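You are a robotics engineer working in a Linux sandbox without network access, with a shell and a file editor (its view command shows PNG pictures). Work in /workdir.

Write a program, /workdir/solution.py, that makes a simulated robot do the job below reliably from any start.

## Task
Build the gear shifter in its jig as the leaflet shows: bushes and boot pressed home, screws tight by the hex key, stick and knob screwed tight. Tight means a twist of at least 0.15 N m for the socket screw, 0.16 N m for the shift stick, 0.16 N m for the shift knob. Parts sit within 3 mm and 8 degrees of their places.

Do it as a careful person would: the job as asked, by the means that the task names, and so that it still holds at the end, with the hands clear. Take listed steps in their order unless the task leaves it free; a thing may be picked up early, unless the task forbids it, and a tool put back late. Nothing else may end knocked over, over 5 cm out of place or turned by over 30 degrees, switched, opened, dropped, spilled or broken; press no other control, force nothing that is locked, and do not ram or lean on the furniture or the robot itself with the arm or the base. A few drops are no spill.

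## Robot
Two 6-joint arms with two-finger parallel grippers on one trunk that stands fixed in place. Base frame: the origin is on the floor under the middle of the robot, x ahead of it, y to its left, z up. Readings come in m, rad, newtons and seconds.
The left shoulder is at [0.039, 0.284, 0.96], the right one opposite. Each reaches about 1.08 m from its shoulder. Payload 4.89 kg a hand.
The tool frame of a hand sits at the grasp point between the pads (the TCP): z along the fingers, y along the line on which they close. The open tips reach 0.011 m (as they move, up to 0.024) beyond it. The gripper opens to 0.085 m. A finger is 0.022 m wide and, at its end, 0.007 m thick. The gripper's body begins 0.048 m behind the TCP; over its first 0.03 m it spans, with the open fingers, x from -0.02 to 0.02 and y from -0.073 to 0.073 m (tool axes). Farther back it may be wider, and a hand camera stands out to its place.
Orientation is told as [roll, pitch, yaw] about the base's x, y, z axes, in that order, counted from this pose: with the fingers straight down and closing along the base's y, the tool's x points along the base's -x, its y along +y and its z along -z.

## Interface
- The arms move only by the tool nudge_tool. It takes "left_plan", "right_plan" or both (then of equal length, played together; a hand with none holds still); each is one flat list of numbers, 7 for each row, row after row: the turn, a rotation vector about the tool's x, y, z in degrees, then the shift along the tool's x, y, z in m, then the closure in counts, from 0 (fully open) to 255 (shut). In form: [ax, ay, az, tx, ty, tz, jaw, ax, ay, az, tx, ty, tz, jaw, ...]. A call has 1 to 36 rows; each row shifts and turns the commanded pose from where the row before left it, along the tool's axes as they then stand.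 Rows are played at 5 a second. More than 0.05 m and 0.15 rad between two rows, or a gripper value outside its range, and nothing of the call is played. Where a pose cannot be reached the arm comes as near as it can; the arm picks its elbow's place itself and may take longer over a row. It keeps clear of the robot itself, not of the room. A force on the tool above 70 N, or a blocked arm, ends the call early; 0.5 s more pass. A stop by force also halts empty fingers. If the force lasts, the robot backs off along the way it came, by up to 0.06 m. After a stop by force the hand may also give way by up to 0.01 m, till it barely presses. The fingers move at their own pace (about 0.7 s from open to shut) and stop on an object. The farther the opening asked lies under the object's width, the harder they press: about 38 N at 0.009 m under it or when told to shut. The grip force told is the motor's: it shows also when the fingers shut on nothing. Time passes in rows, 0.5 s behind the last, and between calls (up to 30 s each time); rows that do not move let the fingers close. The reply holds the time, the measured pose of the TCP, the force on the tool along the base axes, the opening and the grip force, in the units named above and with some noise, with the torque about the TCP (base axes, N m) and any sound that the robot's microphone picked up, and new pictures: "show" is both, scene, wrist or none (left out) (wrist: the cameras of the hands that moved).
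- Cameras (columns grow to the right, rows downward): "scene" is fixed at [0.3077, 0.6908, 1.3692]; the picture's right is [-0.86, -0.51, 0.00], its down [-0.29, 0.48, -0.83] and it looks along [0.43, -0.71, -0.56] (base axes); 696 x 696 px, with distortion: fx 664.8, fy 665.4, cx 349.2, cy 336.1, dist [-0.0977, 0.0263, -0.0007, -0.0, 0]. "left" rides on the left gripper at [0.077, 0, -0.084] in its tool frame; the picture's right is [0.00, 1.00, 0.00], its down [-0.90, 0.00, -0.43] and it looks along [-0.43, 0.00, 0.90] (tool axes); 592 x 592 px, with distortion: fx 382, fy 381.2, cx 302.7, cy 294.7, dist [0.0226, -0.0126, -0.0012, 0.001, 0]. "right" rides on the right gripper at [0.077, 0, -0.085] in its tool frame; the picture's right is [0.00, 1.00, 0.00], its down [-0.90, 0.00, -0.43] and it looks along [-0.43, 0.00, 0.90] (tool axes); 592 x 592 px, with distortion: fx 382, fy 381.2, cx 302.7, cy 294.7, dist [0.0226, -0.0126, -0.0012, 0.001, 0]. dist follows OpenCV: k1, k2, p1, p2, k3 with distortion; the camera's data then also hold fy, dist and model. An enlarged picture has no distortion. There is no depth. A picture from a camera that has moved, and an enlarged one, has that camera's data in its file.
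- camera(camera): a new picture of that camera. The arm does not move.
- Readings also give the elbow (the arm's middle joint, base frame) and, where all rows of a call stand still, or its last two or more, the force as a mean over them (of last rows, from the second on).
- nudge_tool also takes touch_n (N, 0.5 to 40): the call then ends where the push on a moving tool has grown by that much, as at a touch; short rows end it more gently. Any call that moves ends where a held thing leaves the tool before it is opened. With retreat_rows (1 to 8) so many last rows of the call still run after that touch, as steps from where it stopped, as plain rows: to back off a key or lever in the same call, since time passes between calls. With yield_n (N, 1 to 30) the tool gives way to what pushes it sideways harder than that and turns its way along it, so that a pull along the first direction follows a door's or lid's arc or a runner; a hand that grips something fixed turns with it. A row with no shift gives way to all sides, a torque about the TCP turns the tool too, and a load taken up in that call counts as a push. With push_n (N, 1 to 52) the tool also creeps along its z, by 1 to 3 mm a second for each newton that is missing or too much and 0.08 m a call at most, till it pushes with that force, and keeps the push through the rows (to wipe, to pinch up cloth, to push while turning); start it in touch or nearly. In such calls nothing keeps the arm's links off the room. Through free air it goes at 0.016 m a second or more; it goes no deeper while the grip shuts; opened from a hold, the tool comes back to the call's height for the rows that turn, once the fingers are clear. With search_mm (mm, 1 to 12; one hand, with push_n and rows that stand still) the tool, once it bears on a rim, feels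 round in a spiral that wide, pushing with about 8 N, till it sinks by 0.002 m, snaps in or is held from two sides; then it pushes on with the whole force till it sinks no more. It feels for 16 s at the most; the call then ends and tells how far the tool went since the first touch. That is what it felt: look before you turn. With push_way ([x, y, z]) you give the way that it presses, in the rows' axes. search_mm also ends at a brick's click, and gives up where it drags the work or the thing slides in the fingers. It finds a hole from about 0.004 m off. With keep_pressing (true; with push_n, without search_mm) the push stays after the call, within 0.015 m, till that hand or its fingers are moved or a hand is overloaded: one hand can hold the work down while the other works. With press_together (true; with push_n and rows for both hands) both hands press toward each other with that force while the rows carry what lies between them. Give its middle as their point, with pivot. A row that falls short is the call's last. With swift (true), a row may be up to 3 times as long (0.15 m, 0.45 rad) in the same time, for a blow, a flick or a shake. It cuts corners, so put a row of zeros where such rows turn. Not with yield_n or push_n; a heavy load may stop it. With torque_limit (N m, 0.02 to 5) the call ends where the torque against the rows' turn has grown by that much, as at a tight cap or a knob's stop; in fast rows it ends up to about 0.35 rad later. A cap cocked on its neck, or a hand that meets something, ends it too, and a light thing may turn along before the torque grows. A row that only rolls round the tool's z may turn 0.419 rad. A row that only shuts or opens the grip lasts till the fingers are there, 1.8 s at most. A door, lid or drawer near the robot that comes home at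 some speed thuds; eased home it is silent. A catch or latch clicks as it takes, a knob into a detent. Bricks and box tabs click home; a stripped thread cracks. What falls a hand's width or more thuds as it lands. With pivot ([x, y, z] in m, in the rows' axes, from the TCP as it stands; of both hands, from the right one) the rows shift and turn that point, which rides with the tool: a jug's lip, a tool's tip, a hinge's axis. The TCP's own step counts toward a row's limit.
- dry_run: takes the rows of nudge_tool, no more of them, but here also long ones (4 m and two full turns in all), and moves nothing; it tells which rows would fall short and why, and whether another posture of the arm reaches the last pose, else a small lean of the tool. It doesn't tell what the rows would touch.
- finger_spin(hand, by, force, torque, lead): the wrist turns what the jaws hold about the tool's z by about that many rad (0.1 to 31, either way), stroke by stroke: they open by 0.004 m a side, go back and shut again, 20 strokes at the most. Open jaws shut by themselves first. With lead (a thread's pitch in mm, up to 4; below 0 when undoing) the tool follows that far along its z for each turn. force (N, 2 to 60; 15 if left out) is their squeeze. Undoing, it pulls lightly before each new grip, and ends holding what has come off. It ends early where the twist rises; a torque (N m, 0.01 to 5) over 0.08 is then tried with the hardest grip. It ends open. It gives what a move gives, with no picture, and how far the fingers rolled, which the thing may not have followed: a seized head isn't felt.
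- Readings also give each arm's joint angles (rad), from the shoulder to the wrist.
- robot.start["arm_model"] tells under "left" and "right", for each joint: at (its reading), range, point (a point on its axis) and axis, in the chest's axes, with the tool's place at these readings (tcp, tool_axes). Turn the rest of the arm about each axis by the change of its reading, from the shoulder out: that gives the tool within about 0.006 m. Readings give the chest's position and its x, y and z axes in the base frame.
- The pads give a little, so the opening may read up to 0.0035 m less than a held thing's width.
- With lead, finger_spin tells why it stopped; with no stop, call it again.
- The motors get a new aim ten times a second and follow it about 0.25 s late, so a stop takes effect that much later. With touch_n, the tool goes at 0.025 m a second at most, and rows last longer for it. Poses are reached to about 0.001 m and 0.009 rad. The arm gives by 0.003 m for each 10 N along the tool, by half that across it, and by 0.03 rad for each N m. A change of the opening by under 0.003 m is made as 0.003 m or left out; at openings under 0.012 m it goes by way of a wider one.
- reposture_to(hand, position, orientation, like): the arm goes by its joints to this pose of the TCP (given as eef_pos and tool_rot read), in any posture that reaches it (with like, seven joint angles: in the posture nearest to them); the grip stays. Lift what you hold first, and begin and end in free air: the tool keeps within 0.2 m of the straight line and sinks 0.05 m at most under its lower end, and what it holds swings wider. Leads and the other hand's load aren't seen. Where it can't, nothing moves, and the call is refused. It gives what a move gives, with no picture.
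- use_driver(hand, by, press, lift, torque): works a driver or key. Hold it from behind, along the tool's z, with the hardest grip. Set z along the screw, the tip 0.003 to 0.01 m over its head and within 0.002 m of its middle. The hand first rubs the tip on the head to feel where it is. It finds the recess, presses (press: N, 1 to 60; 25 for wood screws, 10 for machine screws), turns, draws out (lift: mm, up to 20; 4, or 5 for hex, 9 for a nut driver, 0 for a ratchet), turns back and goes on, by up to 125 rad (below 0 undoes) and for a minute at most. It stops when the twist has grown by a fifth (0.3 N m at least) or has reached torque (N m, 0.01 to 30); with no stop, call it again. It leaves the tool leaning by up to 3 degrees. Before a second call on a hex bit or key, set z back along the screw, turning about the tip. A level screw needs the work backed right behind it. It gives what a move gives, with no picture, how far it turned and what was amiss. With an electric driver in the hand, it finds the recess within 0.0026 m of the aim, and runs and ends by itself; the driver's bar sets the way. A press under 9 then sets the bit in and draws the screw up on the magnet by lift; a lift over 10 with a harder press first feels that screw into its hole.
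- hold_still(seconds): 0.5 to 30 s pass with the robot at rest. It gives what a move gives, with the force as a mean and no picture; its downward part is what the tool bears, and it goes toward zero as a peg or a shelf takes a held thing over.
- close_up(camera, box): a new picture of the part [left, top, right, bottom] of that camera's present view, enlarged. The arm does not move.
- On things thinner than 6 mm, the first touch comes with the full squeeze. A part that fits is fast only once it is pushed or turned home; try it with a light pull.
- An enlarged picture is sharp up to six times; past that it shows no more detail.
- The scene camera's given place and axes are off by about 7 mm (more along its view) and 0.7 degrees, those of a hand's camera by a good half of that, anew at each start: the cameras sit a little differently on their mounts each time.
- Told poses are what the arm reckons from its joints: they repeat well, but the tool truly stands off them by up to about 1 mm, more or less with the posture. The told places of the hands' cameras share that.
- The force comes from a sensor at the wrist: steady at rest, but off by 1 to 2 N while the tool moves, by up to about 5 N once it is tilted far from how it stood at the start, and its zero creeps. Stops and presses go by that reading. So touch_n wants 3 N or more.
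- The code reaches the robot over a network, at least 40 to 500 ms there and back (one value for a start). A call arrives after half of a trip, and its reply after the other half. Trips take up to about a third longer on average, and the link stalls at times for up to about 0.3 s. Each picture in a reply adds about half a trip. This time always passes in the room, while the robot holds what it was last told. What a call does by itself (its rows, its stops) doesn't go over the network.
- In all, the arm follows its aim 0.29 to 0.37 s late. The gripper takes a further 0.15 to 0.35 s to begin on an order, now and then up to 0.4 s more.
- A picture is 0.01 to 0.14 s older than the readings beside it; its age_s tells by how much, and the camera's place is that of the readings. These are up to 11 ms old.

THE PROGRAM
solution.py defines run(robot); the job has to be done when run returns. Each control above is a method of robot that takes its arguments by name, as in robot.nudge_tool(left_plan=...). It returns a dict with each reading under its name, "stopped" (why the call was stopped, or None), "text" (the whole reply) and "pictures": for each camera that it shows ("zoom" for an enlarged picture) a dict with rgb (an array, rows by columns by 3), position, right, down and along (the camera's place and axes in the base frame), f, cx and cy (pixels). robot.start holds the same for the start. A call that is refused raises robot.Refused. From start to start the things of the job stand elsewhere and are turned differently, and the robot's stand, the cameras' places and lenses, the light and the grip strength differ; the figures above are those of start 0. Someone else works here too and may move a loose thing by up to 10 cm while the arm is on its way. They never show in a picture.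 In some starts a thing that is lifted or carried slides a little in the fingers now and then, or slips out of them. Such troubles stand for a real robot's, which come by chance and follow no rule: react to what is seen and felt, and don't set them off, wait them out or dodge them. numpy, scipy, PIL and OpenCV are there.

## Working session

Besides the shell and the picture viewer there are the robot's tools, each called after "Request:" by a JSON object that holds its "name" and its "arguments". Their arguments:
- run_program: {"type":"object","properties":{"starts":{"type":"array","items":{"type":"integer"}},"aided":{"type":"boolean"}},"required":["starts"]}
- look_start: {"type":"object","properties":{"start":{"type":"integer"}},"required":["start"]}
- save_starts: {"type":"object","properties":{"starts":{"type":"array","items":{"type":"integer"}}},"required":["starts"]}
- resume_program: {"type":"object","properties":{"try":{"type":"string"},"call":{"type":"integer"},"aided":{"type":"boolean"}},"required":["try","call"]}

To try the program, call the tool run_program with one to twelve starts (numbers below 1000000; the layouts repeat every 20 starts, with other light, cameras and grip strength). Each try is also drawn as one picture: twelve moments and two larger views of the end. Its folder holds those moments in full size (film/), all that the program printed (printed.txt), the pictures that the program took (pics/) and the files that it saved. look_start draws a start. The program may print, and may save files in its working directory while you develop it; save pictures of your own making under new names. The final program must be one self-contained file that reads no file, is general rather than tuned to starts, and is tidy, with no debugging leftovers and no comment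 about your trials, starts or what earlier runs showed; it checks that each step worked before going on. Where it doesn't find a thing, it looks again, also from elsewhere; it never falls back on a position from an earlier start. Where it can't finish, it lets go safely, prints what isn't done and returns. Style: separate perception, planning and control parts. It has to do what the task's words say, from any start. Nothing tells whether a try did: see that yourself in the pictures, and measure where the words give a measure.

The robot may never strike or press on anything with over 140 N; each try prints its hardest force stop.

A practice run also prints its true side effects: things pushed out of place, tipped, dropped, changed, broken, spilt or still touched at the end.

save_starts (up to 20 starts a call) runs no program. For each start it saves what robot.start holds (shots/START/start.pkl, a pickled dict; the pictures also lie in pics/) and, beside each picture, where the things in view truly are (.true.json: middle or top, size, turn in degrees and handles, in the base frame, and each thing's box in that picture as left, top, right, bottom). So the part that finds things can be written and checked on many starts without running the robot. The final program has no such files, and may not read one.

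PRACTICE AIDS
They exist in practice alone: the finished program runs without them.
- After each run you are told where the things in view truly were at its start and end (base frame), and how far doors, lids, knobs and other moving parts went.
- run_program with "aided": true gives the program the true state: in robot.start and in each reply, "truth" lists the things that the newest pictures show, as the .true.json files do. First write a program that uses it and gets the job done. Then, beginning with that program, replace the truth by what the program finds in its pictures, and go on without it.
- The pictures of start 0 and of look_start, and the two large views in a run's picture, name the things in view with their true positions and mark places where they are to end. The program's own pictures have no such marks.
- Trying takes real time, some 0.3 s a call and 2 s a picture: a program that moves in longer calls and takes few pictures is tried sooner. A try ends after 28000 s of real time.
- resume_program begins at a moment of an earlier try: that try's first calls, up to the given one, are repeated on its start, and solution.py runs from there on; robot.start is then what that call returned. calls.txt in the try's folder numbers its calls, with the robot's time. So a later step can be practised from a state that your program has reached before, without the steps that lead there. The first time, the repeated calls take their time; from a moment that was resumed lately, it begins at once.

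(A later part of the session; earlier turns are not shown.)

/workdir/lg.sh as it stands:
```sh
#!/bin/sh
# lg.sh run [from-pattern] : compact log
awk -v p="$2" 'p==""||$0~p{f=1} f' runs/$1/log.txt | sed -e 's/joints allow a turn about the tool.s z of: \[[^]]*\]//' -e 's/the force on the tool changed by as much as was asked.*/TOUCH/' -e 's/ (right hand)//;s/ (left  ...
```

```bash
cd /workdir && ls runs/020_start21 && cat runs/020_start21/printed.txt | head -30; grep -n "saved\|Trouble\|: the\|: a " runs/020_start21/log.txt | head -40; W=200 ./lg.sh 020_start21 "saved s16" | grep -v "fit screw\|close_up" | head -120
```

```text
calls.txt
film
film.png
log.txt
ov
pics
printed.txt
s01.pkl
s02.pkl
s03.pkl
s04.pkl
s05.pkl
s06.pkl
s07.pkl
s08.pkl
s09.pkl
s10.pkl
s11.pkl
s12.pkl
s13.pkl
s14.pkl
s15.pkl
s16.pkl
solution.py
66:== saved s01 {'what': 'finding the parts'} at call 38 t 106 cpu 23 rss 298 clock 10:40
73:== saved s02 {'what': 'laying out the parts'} at call 38 t 106 cpu 25 rss 298 clock 10:40
97:== saved s03 {'what': 'fitting the pin'} at call 51 t 135 cpu 27 rss 298 clock 10:40
121:== saved s04 {'what': 'fitting the pin'} at call 64 t 160 cpu 29 rss 298 clock 10:41
148:  #81 t195.5 R 11r j255 {'touch_n': 8} -> [826.5 -63.3 796.6] [-0.1  5.9 59.9] F[-0.1 -0.1  1. ] T[-0.02 -0.02  0.02] o0.0 g30 stopped in row 11 (right hand): the force on the tool changed by as much as was asked; the commanded pose now lies on the row's line, as far along as the tool got
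152:== saved s05 {'what': 'fitting the bush'} at call 83 t 200 cpu 31 rss 298 clock 10:42
179:  #100 t234.8 R 11r j255 {'touch_n': 8} -> [831.1  81.9 797.4] [ -0.2 -12.   75. ] F[ 0.2 -0.3  1.5] T[0.02 0.01 0.02] o0.0 g32 stopped in row 11 (right hand): the force on the tool changed by as much as was asked; the commanded pose now lies on the row's line, as far along as the tool got
183:== saved s06 {'what': 'fitting the bush'} at call 102 t 239 cpu 33 rss 298 clock 10:43
206:== saved s07 {'what': 'fitting the cup'} at call 116 t 270 cpu 35 rss 298 clock 10:44
224:  #127 t302.1 R 14r j249 {'touch_n': 8} -> [830.3   9.3 844.4] [-0.1 -5.8 39.5] F[ 0.4 -0.1  0.8] T[0.01 0.05 0.02] o13.9 g40 stopped in row 14 (right hand): the force on the tool changed by as much as was asked; the commanded pose now lies on the row's line, as far along as the tool got
230:== saved s08 {'what': 'fitting the lever'} at call 130 t 305 cpu 37 rss 298 clock 10:44
253:== saved s09 {'what': 'fitting the cap'} at call 144 t 340 cpu 40 rss 298 clock 10:45
277:== saved s10 {'what': 'fitting the ring'} at call 158 t 374 cpu 42 rss 298 clock 10:46
301:== saved s11 {'what': 'fitting the collar'} at call 172 t 410 cpu 45 rss 298 clock 10:47
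323:== saved s12 {'what': 'fitting the plate'} at call 185 t 441 cpu 47 rss 298 clock 10:48
347:== saved s13 {'what': 'fitting the screw'} at call 199 t 476 cpu 49 rss 298 clock 10:49
370:== saved s14 {'what': 'fitting the screw'} at call 212 t 506 cpu 51 rss 298 clock 10:50
393:== saved s15 {'what': 'fitting the screw'} at call 225 t 535 cpu 53 rss 298 clock 10:51
416:== saved s16 {'what': 'fitting the screw'} at call 238 t 564 cpu 54 rss 298 clock 10:52
426:  #244 t578.2 R 6r j237  -> [ 846.3 -353.8  921.8] [ -0.1 -23.2 -64.7] F[-0.9  0.7  0.3] T[-0.08 -0.09  0.  ] o5.3 g0 stopped in row 6 (right hand): the held thing left the tool; the commanded pose is now the measured one
433:core.Lost: the key slipped out of the fingers
435:tightening the screws: the key slipped out of the fingers
470:  #267 t634.4 R 14r j237 {'touch_n': 3.5} -> [842.2 -26.6 975.9] [ -0.1 -23.3  90. ] F[-0.1 -0.1  1. ] T[ 0.02 -0.04  0.01] o18.0 g40 stopped in row 13 (right hand): the force on the tool changed by as much as was asked; the commanded pose now lies on the row's line, as far along as the tool got
479:  #274 t646.0 R 9r j237 {'touch_n': 3.5} -> [845.  -25.7 971.2] [  0.2 -23.6  51. ] F[-0.1  0.   0.9] T[-0.02 -0.05 -0.01] o18.0 g40 stopped in row 9 (right hand): the force on the tool changed by as much as was asked; the commanded pose now lies on the row's line, as far along as the tool got
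492:  #283 t664.3 R 9r j237 {'touch_n': 3.5} -> [847.8 -26.8 971. ] [ -0.1 -23.8  92.5] F[-0.2 -0.2  0.8] T[ 0.05 -0.03  0.01] o18.0 g40 stopped in row 9 (right hand): the force on the tool changed by as much as was asked; the commanded pose now lies on the row's line, as far along as the tool got
502:  #289 t679.6 R 9r j237 {'touch_n': 3.5} -> [847.2 -26.6 974.1] [ -0.4 -23.9  93.1] F[0.4 0.  0.3] T[ 0.02 -0.09  0.01] o18.0 g40 stopped in row 7 (right hand): the force on the tool changed by as much as was asked; the commanded pose now lies on the row's line, as far along as the tool got
515:  #298 t698.1 R 9r j237 {'touch_n': 3.5} -> [847.6 -24.6 977.1] [ -0.2 -23.9  92.9] F[ 0.1 -0.5 -0.7] T[0.   0.04 0.01] o18.0 g40 stopped in row 5 (right hand): the force on the tool changed by as much as was asked; the commanded pose now lies on the row's line, as far along as the tool got
525:  #304 t713.5 R 14r j237 {'touch_n': 3.5} -> [842.6 -26.4 978.2] [ -0.2 -25.9  89.8] F[ 0.  -0.4  1.1] T[ 0.01 -0.04  0.02] o18.0 g40 stopped in row 9 (right hand): the force on the tool changed by as much as was asked; the commanded pose now lies on the row's line, as far along as the tool got
531:  #308 t720.6 R 14r j237 {'touch_n': 3.5} -> [842.7 -26.4 978.2] [  0.1 -24.9  89.7] F[-0.3 -0.3  0.9] T[ 0.   -0.05  0.  ] o18.0 g39 stopped in row 14 (right hand): the force on the tool changed by as much as was asked; the commanded pose now lies on the row's line, as far along as the tool got
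540:  #315 t731.0 R 10r j237 {'touch_n': 3.5} -> [843.1 -25.9 981.2] [ -0.2 -24.3  49.8] F[-0.5 -0.6  0.8] T[-0.13  0.01 -0.02] o18.0 g40 stopped in row 5 (right hand): the force on the tool changed by as much as was asked; the commanded pose now lies on the row's line, as far along as the tool got
550:  #321 t743.8 R 10r j237 {'touch_n': 3.5} -> [843.7 -25.7 982. ] [ -0.3 -24.6  49.9] F[0.  0.  1.2] T[ 0.06 -0.08  0.01] o18.0 g39 stopped in row 5 (right hand): the force on the tool changed by as much as was asked; the commanded pose now lies on the row's line, as far along as the tool got
560:  #327 t757.9 R 13r j237 {'touch_n': 3.5} -> [842.6 -26.5 981.9] [ -0.2 -24.3  89.8] F[ 0.  -0.5  1.4] T[ 0.03 -0.05  0.01] o18.0 g40 stopped in row 8 (right hand): the force on the tool changed by as much as was asked; the commanded pose now lies on the row's line, as far along as the tool got
566:  #331 t764.8 R 14r j237 {'touch_n': 3.5} -> [842.3 -25.4 982. ] [  0.2 -23.6  89.7] F[ 0.  -0.2  1.3] T[ 0.   -0.04  0.02] o18.0 g40 stopped in row 13 (right hand): the force on the tool changed by as much as was asked; the commanded pose now lies on the row's line, as far along as the tool got
575:  #338 t775.6 R 9r j237 {'touch_n': 3.5} -> [843.5 -24.8 980.8] [ -0.5 -24.   50.1] F[0.3 0.3 1.1] T[ 0.05 -0.09  0.  ] o18.0 g40 stopped in row 7 (right hand): the force on the tool changed by as much as was asked; the commanded pose now lies on the row's line, as far along as the tool got
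588:  #347 t794.0 R 9r j237 {'touch_n': 3.5} -> [848.5 -25.8 977. ] [  0.1 -23.6  92.9] F[-0.6 -0.8  0.9] T[0.04 0.16 0.05] o18.0 g40 stopped in row 9 (right hand): the force on the tool changed by as much as was asked; the commanded pose now lies on the row's line, as far along as the tool got
599:  #354 t810.8 R 9r j237 {'touch_n': 3.5} -> [847.5 -26.2 977. ] [ -0.4 -23.9  92.9] F[ 0.2 -0.5  0.9] T[ 0.05 -0.02  0.03] o18.0 g40 stopped in row 9 (right hand): the force on the tool changed by as much as was asked; the commanded pose now lies on the row's line, as far along as the tool got
610:  #361 t828.4 R 9r j237 {'touch_n': 3.5} -> [847.7 -26.4 976.5] [ -0.4 -24.3  92.6] F[0.  0.  0.9] T[ 0.   -0.02  0.  ] o18.0 g40 stopped in row 9 (right hand): the force on the tool changed by as much as was asked; the commanded pose now lies on the row's line, as far along as the tool got
621:  #368 t845.3 R 9r j237 {'touch_n': 3.5} -> [848.  -25.7 976.3] [ -0.4 -24.   92.8] F[ 0.4 -0.4  1.1] T[0.04 0.   0.03] o18.0 g40 stopped in row 9 (right hand): the force on the tool changed by as much as was asked; the commanded pose now lies on the row's line, as far along as the tool got
634:  #377 t864.3 R 9r j237 {'touch_n': 3.5} -> [846.5 -26.1 975.8] [ -0.9 -24.4  93.5] F[0.4 0.2 0.1] T[-0.06 -0.06  0.02] o18.0 g40 stopped in row 9 (right hand): the force on the tool changed by as much as was asked; the commanded pose now lies on the row's line, as far along as the tool got
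647:  #386 t883.5 R 9r j237 {'touch_n': 3.5} -> [847.4 -25.9 975.4] [ -0.6 -24.1  93.2] F[-0.4  0.   0.9] T[ 0.08 -0.02  0.  ] o18.0 g40 stopped in row 9 (right hand): the force on the tool changed by as much as was asked; the commanded pose now lies on the row's line, as far along as the tool got
== saved s16 {'what': 'fitting the screw'} at call 238 t 564 cpu 54 rss 298 clock 10:52
 plan key right 5.1 w18 gap12.0 [-0. -24. -64.]
 #239 t569.0 R 19r j0 -> [846.1 -352.9 945.8] [-0.2 -23.8 -64.8] F[-0.3 0.8 0.6] T[-0.07 0.04 0. ] o85.2 g0 
 fit holder 0.75 (775.1 -341.5 772.8 | -0.1 0.1 -64.5) moved [0.11 -0.52 -0.74]
 fit key 0.77 (848.2 -355.1 742.5 | -0.0 0.9 -64.5) moved [-0.28 0.73 -0.16]
 plan key right 5.1 w18 gap12.0 [-0. -23. -64.]
 #241 t572.0 R 4r j130 -> [846.8 -354.3 915.9] [-0.1 -23.2 -64.7] F[-0.8 0.3 0.7] T[-0.03 -0.04 0.02] o41.5 g0 
 #242 t574.4 R 8r j130 {'touch_n': 8} -> [846.5 -354.3 885. ] [-0.1 -23.2 -64.7] F[0.1 0.8 0.6] T[-0.12 0.09 -0.01] o41.5 g0 
 #243 t576.1 R 2r j237 -> [846.5 -354.2 885.2] [-0.1 -23.2 -64.7] F[-0.5 0.6 1.3] T[-0.08 0.02 0.02] o18.0 g40 
 #244 t578.2 R 6r j237 -> [846.3 -353.8 921.8] [-0.1 -23.2 -64.7] F[-0.9 0.7 0.3] T[-0.08 -0.09 0. ] o5.3 g0 stopped in row 6: the held thing left the tool; the commanded pose is now the measured one
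 ~~~~~~~~~^^^^^^^^^^^^^^^^^^^^^^^^^^^^^^^^^^^^^^^^^^^^^^^^^^^^^^^
 File "/workdir/core.py", line 1596, in play
 self.check_load()
 ~~~~~~~~~~~~~~~^^
 File "/workdir/core.py", line 1528, in check_load
 raise Lost(thing, "slipped out of the fingers")
core.Lost: the key slipped out of the fingers

tightening the screws: the key slipped out of the fingers
 #245 t580.4 R 7r j237 -> [846.2 -353.9 961.9] [-0.1 -23.2 -64.7] F[-0.7 0.7 0. ] T[-0.09 -0.07 0.02] o5.3 g0 
 #246 t586.8 R 28r j0 -> [859.5 -496.9 913.4] [-0.1 -36. 94.9] F[0.2 0. 0.7] T[-0.05 -0.01 0.03] o85.2 g0 
 #247 camera right
 #248 t591.9 R 21r j0 -> [837. -356. 962.2] [0. -0.2 -5.1] F[-0.1 0. -0.1] T[-0.01 -0.01 -0.02] o85.2 g0 
 #249 camera right
 #250 t597.5 R 23r j0 -> [866.9 -389.9 937. ] [-0.1 -24. 119.9] F[0.2 -0.3 0.4] T[0.01 0. 0.04] o85.2 g0 
 fit holder 0.80 (775.0 -340.6 773.7 | -0.1 0.1 -64.5) moved [-0.19 0.92 0.89]
 > fit_height key 0.0 score 0.80
 #252 t603.2 R 23r j0 -> [864.8 -359.9 941.1] [0. -0.1 -5.1] F[0. -0.6 0.1] T[0.07 -0.03 0. ] o85.2 g0 
 fit holder 0.74 (775.1 -340.8 773.4 | 0.0 0.1 -64.6) moved [0.23 -0.2 -0.28]
 > fit_height key 0.0 score 0.67
 plan key right 5.1 w18 gap12.0 [0. -24. -65.]
 #254 t607.4 R 14r j0 -> [846.8 -353.1 946.5] [0. -24. -64.5] F[-0.4 0.6 0.4] T[-0.09 0.01 0. ] o85.2 g0 
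 fit holder 0.74 (775.2 -341.6 772.9 | -0.1 0.1 -64.5) moved [0.26 -0.26 -0.54]
 fit key 0.77 (848.2 -355.4 742.6 | -0.1 0.8 -64.7) moved [-0.27 0.67 -0.17]
 plan key right 5.1 w18 gap12.0 [-0. -23. -65.]
 #256 t609.6 R 4r j130 -> [847.2 -354.3 915.6] [0.1 -23.4 -64.6] F[-0.8 0.8 0.6] T[-0.1 -0.04 0.02] o42.0 g0 
 #257 t611.9 R 8r j130 {'touch_n': 8} -> [847.1 -354.2 885.9] [0.1 -23.4 -64.5] F[-0.9 0.7 1.1] T[-0.06 -0.04 0.03] o42.0 g0 
 #258 t613.7 R 2r j237 -> [847.1 -354.2 885.8] [0.1 -23.4 -65. ] F[-0.6 0.6 1.3] T[-0.08 0. 0.02] o18.0 g40 
 #259 t615.6 R 6r j237 -> [847.2 -354.4 921.7] [0.1 -23.4 -65.1] F[-1.1 0.9 -0.5] T[-0.11 -0.09 0. ] o18.0 g40 
 #260 t622.1 R 28r j237 -> [849.1 -26.1 997.4] [0.2 -24.2 89.6] F[-0.1 -0.7 -0.3] T[0.06 -0.03 0.01] o18.0 g40 
 fit key 0.71 (848.2 -16.4 854.4 | 0.3 -1.3 89.7) moved [0.03 0.01 -0.51]
 #262 t624.1 R 5r j237 -> [843.1 -26.2 986.4] [-0.2 -22.8 90.1] F[0.3 -0.5 -0.1] T[0.02 0.03 0.04] o18.0 g40 
 #263 t627.4 R 13r j237 {'touch_n': 3.5} -> [842.3 -26.4 976. ] [-0.2 -22.8 90.1] F[0.2 -0.6 2.1] T[0.06 0.04 0.04] o18.0 g40 
 #264 t629.4 R 6r j237 -> [847.4 -26.6 994.4] [-0.2 -22.8 90.1] F[-0.1 -0.3 -0.6] T[0.03 -0.02 0.02] o18.0 g40 
 fit key 0.81 (847.4 -22.1 853.6 | -0.1 0.7 90.2) moved [-0.01 0.02 0.45]
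 #266 t631.3 R 4r j237 -> [842.4 -26.7 984.4] [-0.1 -23.3 90. ] F[0.1 -0.7 -0.5] T[0.08 -0.02 0.01] o18.0 g40 
 #267 t634.4 R 14r j237 {'touch_n': 3.5} -> [842.2 -26.6 975.9] [-0.1 -23.3 90. ] F[-0.1 -0.1 1. ] T[0.02 -0.04 0.01] o18.0 g40 stopped in row 13: TOUCH
 #268 t637.4 R 11r j237 -> [845. -25.7 995.3] [0.2 -23.5 51. ] F[-0.3 0.1 -0.4] T[-0.06 -0.04 -0.03] o18.0 g40 
 fit key 0.80 (847.0 -20.0 854.9 | 0.3 0.1 51.2) moved [-0.02 0.01 -0.5 ]
 #270 t639.9 R 7r j237 -> [845. -25.4 977.9] [0.2 -23.5 51. ] F[-0.4 0. -0.2] T[-0.03 -0.03 0. ] o18.0 g40 
 #271 t641.0 R 2r j237 -> [844.9 -25.4 977.9] [0.2 -23.5 51. ] F[-0.3 -0.4 -0.3] T[0.02 -0.03 0.02] o18.0 g40 
 #272 t642.1 R 2r j237 -> [845.2 -26.5 978. ] [0.2 -23.5 51. ] F[-0.3 -0.1 -0.2] T[-0.02 -0.03 0.01] o18.0 g40 
 #273 t643.3 R 2r j237 -> [844.8 -25.5 977.7] [0.2 -23.5 51. ] F[0.2 -0.5 0.1] T[0.03 0.05 0.04] o18.0 g40 
 #274 t646.0 R 9r j237 {'touch_n': 3.5} -> [845. -25.7 971.2] [0.2 -23.6 51. ] F[-0.1 0. 0.9] T[-0.02 -0.05 -0.01] o18.0 g40 stopped in row 9: TOUCH
 > set_key depth 4.7 lean -23.7
 #275 t649.0 R 11r j237 {'push_n': 3.6, 'torque_limit': 0.15, way} -> [843.6 -19.7 970.8] [0. -23.6 -30.3] F[-0.5 0.1 3.5] T[-0.02 -0.03 0. ] o18.0 g40 
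 > run_down screw turned 81 left 5.1
 #276 t650.7 R 5r j237 -> [843.8 -19.3 995. ] [0. -23.6 -30.3] F[-0.7 0.7 -0.3] T[-0.1 -0.03 -0.05] o18.0 g40 
 #277 t655.5 R 20r j237 -> [847.8 -26.1 995.2] [-0.1 -23.7 92.5] F[-0.2 -0.3 -0.5] T[0.01 -0.06 0. ] o18.0 g40 
 fit key 0.84 (847.0 -19.9 855.2 | 0.1 -0.0 92.6) moved [0.02 0.02 0.2 ]
 #279 t658.2 R 7r j237 -> [847.6 -25.9 977.9] [-0.1 -23.7 92.5] F[0.3 -0.2 -0.2] T[0.01 0.02 0.03] o18.0 g40 
 #280 t659.3 R 2r j237 -> [847.6 -25.9 978. ] [-0.1 -23.7 92.5] F[0. -0.2 0. ] T[-0.01 -0.04 0.01] o18.0 g41 
 #281 t660.5 R 2r j237 -> [849.1 -26.6 977.5] [-0.1 -23.7 92.5] F[0.2 -0.1 -0.3] T[-0.02 0.01 0.02] o18.0 g40 
 #282 t661.6 R 2r j237 -> [847.8 -27. 977.6] [-0.1 -23.7 92.5] F[0. -0.5 -0.1] T[0.04 -0.01 0. ] o18.0 g40 
 #283 t664.3 R 9r j237 {'touch_n': 3.5} -> [847.8 -26.8 971. ] [-0.1 -23.8 92.5] F[-0.2 -0.2 0.8] T[0.05 -0.03 0.01] o18.0 g40 stopped in row 9: TOUCH
 > set_key depth 4.2 lean -23.9
 #284 t668.4 R 17r j237 {'push_n': 3.5, 'torque_limit': 0.15, way} -> [842.5 -18.2 970.5] [-0.5 -24.4 -30. ] F[-0.1 -0.7 1. ] T[-0.16 -0.13 0. ] o18.0 g40 
 > run_down screw turned 123 left 4.7
 #285 t670.2 R 5r j237 -> [841.8 -17.7 993.9] [-0.5 -24.4 -30. ] F[-0.4 0.1 -0.5] T[-0.04 0.01 -0.03] o18.0 g40 
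 #286 t675.0 R 20r j237 -> [847. -26.1 994. ] [-0.3 -23.9 93. ] F[-0.3 -0.6 -0.2] T[0.06 -0.07 0.01] o18.0 g40 
 fit key 0.82 (846.6 -19.5 853.9 | 0.1 -0.1 93.0) moved [0.08 0.03 -0.45]
 #288 t677.6 R 7r j237 -> [847.1 -26.5 976.7] [-0.3 -23.9 93. ] F[0.3 -0.3 -0.4] T[-0.01 0.01 0.03] o18.0 g40 
 #289 t679.6 R 9r j237 {'touch_n': 3.5} -> [847.2 -26.6 974.1] [-0.4 -23.9 93.1] F[0.4 0. 0.3] T[0.02 -0.09 0.01] o18.0 g40 stopped in row 7: TOUCH
 > set_key depth 0.8 lean -24.0
 #290 t683.7 R 17r j237 {'push_n': 3.8, 'torque_limit': 0.15, way} -> [842.9 -18.7 973.9] [-0.5 -24.2 -29.8] F[-0.5 1.6 0.9] T[0.09 -0.05 -0.01] o18.0 g40 
 > run_down screw turned 123 left 4.3
 #291 t685.5 R 5r j237 -> [842.8 -18.3 996.9] [-0.5 -24.2 -29.8] F[-0.4 0.7 -0.1] T[-0.11 -0.02 -0.06] o18.0 g40 
 #292 t690.6 R 22r j237 -> [846.9 -26.6 993.8] [-0.4 -23.7 93. ] F[0. -0.6 -0.2] T[0.03 -0.02 0. ] o18.0 g40 
 fit key 0.76 (847.0 -22.4 853.4 | -0.1 1.0 93.1) moved [-0.02 0.02 0.56]
 #294 t693.1 R 7r j237 -> [847.2 -27. 977.4] [-0.4 -24.4 93. ] F[0.1 -2. 2.3] T[-0.17 -0.05 0. ] o18.0 g40 
 #295 t694.2 R 2r j237 -> [847.5 -26.5 977.5] [-0.3 -24.1 93. ] F[0.1 -3. 1.3] T[-0.3 -0.04 0.01] o18.0 g40 
 #296 t695.4 R 2r j237 -> [847.5 -25.2 977.7] [-0.2 -23.9 92.9] F[-0.6 -3.3 1.3] T[-0.43 0. 0. ] o18.0 g40 
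 #297 t696.5 R 2r j237 -> [847.5 -25.2 977.8] [-0.2 -24. 92.9] F[-0.5 -3.6 1.2] T[-0.35 -0.02 0. ] o18.0 g40 
 #298 t698.1 R 9r j237 {'touch_n': 3.5} -> [847.6 -24.6 977.1] [-0.2 -23.9 92.9] F[0.1 -0.5 -0.7] T[0. 0.04 0.01] o18.0 g40 stopped in row 5: TOUCH
 > set_key depth -2.4 lean -24.0
 #299 t702.3 R 17r j237 {'push_n': 3.8, 'torque_limit': 0.15, way} -> [844.6 -20.4 973.5] [0.2 -24.2 -30.6] F[-0.7 -1.1 3.6] T[-0.32 -0.07 -0.03] o18.0 g40 
 > run_down screw turned 123 left 3.8
 #300 t704.1 R 5r j237 -> [844.4 -20.1 997.1] [0.5 -23.8 -30.7] F[-1. 0.2 -0.6] T[-0.06 -0.1 -0.01] o18.0 g40 
 #301 t709.3 R 22r j237 -> [846.6 -26.2 992.9] [-0.4 -25.1 90. ] F[0.4 -0.4 -0.3] T[0.01 0.02 0.05] o18.0 g39 
 fit key 0.76 (847.4 -21.4 852.9 | -0.3 0.7 90.0) moved [-0.13 -0.02 -0. ]
 #303 t711.1 R 4r j237 -> [842.7 -26.6 982.1] [-0.2 -25.9 89.8] F[0.1 -0.3 -0.3] T[0.02 -0.01 0.03] o18.0 g39 
 #304 t713.5 R 14r j237 {'touch_n': 3.5} -> [842.6 -26.4 978.2] [-0.2 -25.9 89.8] F[0. -0.4 1.1] T[0.01 -0.04 0.02] o18.0 g40 stopped in row 9: TOUCH
 #305 t715.5 R 6r j237 -> [847.6 -26.6 996.9] [-0.1 -25.9 89.8] F[0. -0.4 -0.6] T[0.05 -0.02 0.01] o18.0 g40 
 fit key 0.82 (847.4 -17.4 852.5 | -0.1 -1.1 90.0) moved [-0.01 -0. -0.36]
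 #307 t717.3 R 4r j237 -> [842.6 -26.7 986.5] [0.1 -24.9 89.7] F[0.5 -0.6 -0.3] T[0.07 0.05 0.04] o18.0 g40 
 #308 t720.6 R 14r j237 {'touch_n': 3.5} -> [842.7 -26.4 978.2] [0.1 -24.9 89.7] F[-0.3 -0.3 0.9] T[0. -0.05 0. ] o18.0 g39 stopped in row 14: TOUCH
 #309 t723.6 R 11r j237 -> [844.3 -26. 996.9] [-0.2 -25.3 49.8] F[0. 0.1 -0.3] T[-0.08 0. 0. ] o18.0 g39 
 fit key 0.77 (849.0 -18.9 852.8 | -0.1 -1.0 49.9) moved [-0.02 0.04 0.32]
 #311 t726.0 R 7r j237 -> [844.1 -25.9 982.1] [-0.3 -24.7 49.8] F[-0.9 -0.1 4.1] T[0.01 0.04 -0.01] o18.0 g39 
 #312 t727.2 R 2r j237 -> [844. -25.9 982.1] [-0.3 -24.7 49.8] F[0.5 0.2 3.7] T[0.02 -0.12 -0.01] o18.0 g40 
 #313 t728.3 R 2r j237 -> [843.7 -26.1 982.1] [-0.3 -24.8 49.9] F[0.5 0.5 3.4] T[0.04 -0.19 -0.01] o18.0 g40 
 #314 t729.5 R 2r j237 -> [843. -25.6 982. ] [-0.5 -24.7 49.9] F[0.5 -0.6 3.2] T[-0.02 -0.26 -0.02] o18.0 g39 
 #315 t731.0 R 10r j237 {'touch_n': 3.5} -> [843.1 -25.9 981.2] [-0.2 -24.3 49.8] F[-0.5 -0.6 0.8] T[-0.13 0.01 -0.02] o18.0 g40 stopped in row 5: TOUCH
 > set_key depth -3.0 lean -24.3
 #316 t734.0 R 11r j237 {'push_n': 3.7, 'torque_limit': 0.15, way} -> [842.5 -18.5 977.4] [-0.1 -24.1 -29.9] F[-1.5 -0.3 2.3] T[-0.07 0.04 0.02] o18.0 g39 
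 > run_down screw turned 80 left 3.6
 #317 t735.7 R 5r j237 -> [842.2 -18.5 1001.1] [0. -24.3 -29.9] F[-0.5 0.5 0.2] T[-0.07 0.02 -0.03] o18.0 g40 
 #318 t739.8 R 16r j237 -> [843.9 -25.5 997.4] [-0.3 -24.5 49.9] F[-0.1 0. -0.1] T[-0.06 -0.01 -0.02] o18.0 g40 
 fit key 0.76 (847.3 -20.5 853.0 | -0.2 -0.1 50.0) moved [-0.02 -0. 0.1 ]
 #320 t742.2 R 7r j237 -> [843.9 -25.6 981.9] [-0.2 -24.5 49.9] F[-0.6 0. 3.2] T[-0.03 0.01 -0.01] o18.0 g40 
 #321 t743.8 R 10r j237 {'touch_n': 3.5} -> [843.7 -25.7 982. ] [-0.3 -24.6 49.9] F[0. 0. 1.2] T[0.06 -0.08 0.01] o18.0 g39 stopped in row 5: TOUCH
 > set_key depth -4.0 lean -24.6
 #322 t746.8 R 11r j237 {'push_n': 3.9, 'torque_limit': 0.15, way} -> [841.5 -18.4 980.7] [0.1 -24.5 -30.3] F[-0.7 0.6 2.5] T[-0.16 -0.05 -0.05] o18.0 g40 
 > run_down screw turned 80 left 3.3
 #323 t748.6 R 5r j237 -> [841.3 -18.5 1003.9] [0.1 -24.5 -30.3] F[-0.6 0.2 -0.2] T[-0.04 0.01 -0.02] o18.0 g40 
 #324 t753.9 R 22r j237 -> [846.9 -26. 996.6] [-0.2 -24.3 89.8] F[0. 0.2 -0.2] T[-0.09 0. 0.02] o18.0 g40 
 fit key 0.80 (846.9 -19.8 852.3 | -0.1 0.2 90.0) moved [0.03 0.04 0.52]
 #326 t755.7 R 4r j237 -> [842.6 -26.4 985.5] [-0.2 -24.3 89.8] F[0. -0.3 -0.4] T[0.01 -0.01 0. ] o18.0 g40 
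 #327 t757.9 R 13r j237 {'touch_n': 3.5} -> [842.6 -26.5 981.9] [-0.2 -24.3 89.8] F[0. -0.5 1.4] T[0.03 -0.05 0.01] o18.0 g40 stopped in row 8: TOUCH
 #328 t759.9 R 6r j237 -> [847.6 -26.2 1000.5] [-0.1 -24.8 89.8] F[-0.2 -0.6 -0.5] T[0.05 -0.05 0. ] o18.0 g40 
```

```bash
cd /workdir && cat > kl.py <<'E'
import re,sys
# compact key log: one line per stroke
run=sys.argv[1]; a=int(sys.argv[2]) if len(sys.argv)>2 else 0; b=int(sys.argv[3]) if len(sys.argv)>3 else 10**9
on=False; cur=''; n=0
for l in open(f'runs/{run}/log.txt'):
    if 'saved s16' in l or 'tightening the screws' in l: on=True
    m=re.match(r'\s+#(\d+) t([\d.]+) (\w) (.*?) -> \[(.*?)\] \[(.*?)\] F\[(.*?)\] T\[(.*?)\] o([\d.]+) g(\d+) ?(.*)',l)
    if m: n=int(m[1])
    if not on or n<a or n>b: continue
    if m:
        F=[float(x) for x in m[7].split()]; T=[float(x) for x in m[8].split()]; p=m[5].split(); e=m[6].split()
        if 'push_n' in m[4]: cur+=f' | swing z{p[2]} y{e[2]} F{F} T{T} {"STOP" if m[11] else ""} {re.findall("heard[^|]*",m[11]) or ""}'
        elif max(map(abs,F))>2.5 or max(map(abs,T))>0.3 or 'heard' in m[11] or 'left the' in m[11]: cur+=f' !#{n}F{F}T{T}{re.findall("heard[^|]*|left the tool",m[11]) or ""}'
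    elif '> set_key' in l: cur+=' '+l.strip()[10:]
    elif '> strain' in l: cur+=' '+l.strip()
    elif '> run_down' in l: print(f'#{n}',(cur+' '+l.strip()[17:]).replace(', ',',')[:330]); cur=''
    elif l.startswith(('==','tight','Stop','leav')): print(f'#{n}',cur[:300],l.strip()); cur=''
E
python3 kl.py 020_start21 | head -90
```

```text
#237  == saved s16 {'what': 'fitting the screw'} at call 238 t 564 cpu 54 rss 298 clock 10:52
#244  !#244F[-0.9, 0.7, 0.3]T[-0.08, -0.09, 0.0]['left the tool'] tightening the screws: the key slipped out of the fingers
#275  depth 4.7 lean -23.7 | swing z970.8 y-30.3 F[-0.5,0.1,3.5] T[-0.02,-0.03,0.0]   turned 81 left 5.1
#284  depth 4.2 lean -23.9 | swing z970.5 y-30. F[-0.1,-0.7,1.0] T[-0.16,-0.13,0.0]   turned 123 left 4.7
#290  depth 0.8 lean -24.0 | swing z973.9 y-29.8 F[-0.5,1.6,0.9] T[0.09,-0.05,-0.01]   turned 123 left 4.3
#299  !#295F[0.1,-3.0,1.3]T[-0.3,-0.04,0.01] !#296F[-0.6,-3.3,1.3]T[-0.43,0.0,0.0] !#297F[-0.5,-3.6,1.2]T[-0.35,-0.02,0.0] depth -2.4 lean -24.0 | swing z973.5 y-30.6 F[-0.7,-1.1,3.6] T[-0.32,-0.07,-0.03]   turned 123 left 3.8
#316  !#311F[-0.9,-0.1,4.1]T[0.01,0.04,-0.01] !#312F[0.5,0.2,3.7]T[0.02,-0.12,-0.01] !#313F[0.5,0.5,3.4]T[0.04,-0.19,-0.01] !#314F[0.5,-0.6,3.2]T[-0.02,-0.26,-0.02] depth -3.0 lean -24.3 | swing z977.4 y-29.9 F[-1.5,-0.3,2.3] T[-0.07,0.04,0.02]   turned 80 left 3.6
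#322  !#320F[-0.6,0.0,3.2]T[-0.03,0.01,-0.01] depth -4.0 lean -24.6 | swing z980.7 y-30.3 F[-0.7,0.6,2.5] T[-0.16,-0.05,-0.05]   turned 80 left 3.3
#339  depth 1.4 lean -24.0 | swing z977.3 y-29.9 F[-0.5,0.8,3.8] T[0.06,0.02,-0.02]   turned 80 left 3.0
#348  depth 4.7 lean -23.7 | swing z976.8 y-30.1 F[-0.6,0.3,0.7] T[-0.1,-0.12,0.01]   turned 123 left 2.6
#355  depth 4.1 lean -24.0 | swing z976.6 y-30. F[-0.4,-0.9,3.2] T[-0.16,-0.19,0.02]   turned 123 left 2.1
#362  depth 4.7 lean -24.4 | swing z976.1 y-30.3 F[-1.2,0.8,3.8] T[0.09,-0.05,0.0]   turned 123 left 1.7
#369  depth 4.4 lean -24.0 | swing z975.9 y-29.8 F[-1.5,-0.4,3.8] T[-0.17,0.06,0.0]   turned 122 left 1.3
#378  depth 4.2 lean -24.5 | swing z975.7 y-29.6 F[0.9,0.5,1.8] T[-0.05,-0.25,-0.02]   turned 123 left 0.9
#387  depth 5.0 lean -24.2 | swing z975.2 y-30. F[-1.1,1.6,3.3] T[0.06,-0.04,0.0]   turned 123 left 0.4
#394  depth 4.0 lean -24.1 | swing z974.8 y-30.1 F[-0.7,0.1,3.4] T[-0.14,-0.08,0.02]   turned 123 left 0.0
#407  depth 4.2 lean -24.8 | swing z974.7 y-2.2 F[-1.1,0.8,2.0] T[-0.08,-0.05,-0.05] STOP  !#405F[-0.7,-0.9,1.1]T[0.04,0.06,0.32] !#406F[-1.4,-1.4,1.1]T[-0.14,0.16,0.35] > strain 0.34 turned 95 left 0.0
#420  depth 5.1 lean -24.7 | swing z979.5 y-30. F[-1.0,0.7,3.0] T[-0.13,-0.06,-0.02]   turned 91 left 5.1
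#427  depth 4.2 lean -24.8 | swing z979.2 y-30.6 F[0.0,0.7,3.0] T[-0.12,-0.08,-0.03]   turned 124 left 4.7
#434  depth 4.2 lean -25.3 | swing z978.8 y-30.1 F[-0.3,0.4,3.0] T[-0.11,-0.01,-0.03]   turned 123 left 4.2
#441  depth 4.6 lean -25.5 | swing z978.7 y-30.1 F[-2.2,2.2,3.5] T[0.06,0.15,-0.03]   turned 123 left 3.8
#450  !#445F[-0.7,-0.5,4.7]T[-0.05,-0.04,-0.01] !#446F[-0.7,-0.7,4.4]T[0.0,-0.03,0.0] !#447F[0.2,0.1,5.6]T[0.03,-0.17,-0.01] !#448F[0.3,-1.0,5.8]T[-0.03,-0.15,0.0] depth -4.8 lean -23.4 | swing z984.7 y-29.9 F[-0.9,2.2,-0.5] T[0.04,-0.04,-0.04]   turned 123 left 3.4
#456  !#454F[-0.2,-0.1,5.9]T[-0.05,0.07,0.05] depth -5.5 lean -23.7 | swing z984.1 y-30.2 F[-1.0,1.0,0.9] T[-0.08,-0.08,0.0]   turned 123 left 2.9
#470  depth 1.7 lean -22.7 | swing z983.3 y-30.4 F[-0.4,1.2,3.1] T[-0.11,-0.04,-0.03]   turned 80 left 2.7
#477  depth 4.8 lean -22.2 | swing z982.9 y-30.2 F[-1.7,0.7,2.9] T[-0.13,0.12,-0.03]   turned 123 left 2.2
#484  depth 4.8 lean -22.7 | swing z982.5 y-30. F[-2.4,1.7,3.1] T[0.05,0.09,-0.01]   turned 123 left 1.8
#493  depth 4.2 lean -22.5 | swing z982. y-30. F[-0.9,0.7,1.7] T[-0.16,-0.06,-0.04]   turned 123 left 1.4
#502  depth -2.6 lean -22.3 | swing z989. y-30.1 F[-0.7,0.9,5.1] T[-0.16,0.03,-0.05]   turned 123 left 1.0
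#511  !#507F[-0.2,0.1,2.9]T[-0.02,-0.02,0.0] !#508F[-0.1,-0.6,3.1]T[-0.07,-0.04,0.0] !#509F[-0.2,-1.1,2.8]T[-0.18,0.08,0.01] depth -3.0 lean -22.3 | swing z989.1 y-29.7 F[-1.3,1.3,1.1] T[-0.23,-0.08,-0.05]   turned 123 left 0.5
#526  depth -0.1 lean -22.8 | swing z988.9 y-29.9 F[-0.3,0.9,3.0] T[-0.18,-0.16,-0.04]   turned 80 left 0.3
#532  depth -0.5 lean -22.2 | swing z989. y-30.1 F[-0.5,1.1,3.1] T[-0.14,-0.06,-0.04]   turned 80 left 0.0
#546  depth 0.0 lean -22.6 | swing z983.9 y-29.9 F[-0.9,2.1,3.3] T[-0.03,-0.07,-0.04]   turned 80 left 0.0
#553  !#550F[-0.3,0.6,10.0]T[-0.12,-0.04,-0.07] !#551F[0.1,0.7,9.4]T[0.01,-0.26,-0.05] depth -7.9 lean -20.1 | swing z992.5 y-30. F[-0.7,1.2,3.9] T[-0.09,-0.03,-0.02]   turned 80 left 0.0
#570  depth 1.5 lean -17.2 | swing z989.5 y-30.1 F[-0.8,-0.4,0.4] T[-0.35,-0.08,-0.03]   turned 80 left 0.0
#577  depth 4.7 lean -17.5 | swing z987.4 y-29.6 F[-1.0,0.3,1.5] T[-0.17,0.08,0.03]   turned 123 left 0.0
#586  depth 5.1 lean -16.5 | swing z987.2 y-30. F[-0.4,0.2,0.7] T[-0.16,-0.02,0.1]   turned 123 left 0.0
#592  !#587F[-0.2,0.5,-13.2]T[0.02,-0.05,-0.01] depth -2.6 lean -16.5 | swing z995.1 y-30. F[-0.5,-0.2,3.8] T[-0.24,-0.11,-0.01]   turned 123 left 0.0
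#601  depth -2.3 lean -16.4 | swing z990.9 y-30.3 F[-1.4,1.7,3.3] T[0.0,0.0,-0.04]   turned 123 left 0.0
#603  !#603F[-0.2, 0.5, 0.0]T[-0.07, -0.06, 0.0]['left the tool'] tightening the screws: the key slipped out of the fingers
#627  tightening the screws: the key can't be found
#652  tightening the screws: the key can't be found
#677  tightening the screws: the key can't be found
#677  Stopped, as it goes wrong again and again. Not done: tightening the screws, fitting the boot, fitting the stick, fitting the knob.
```

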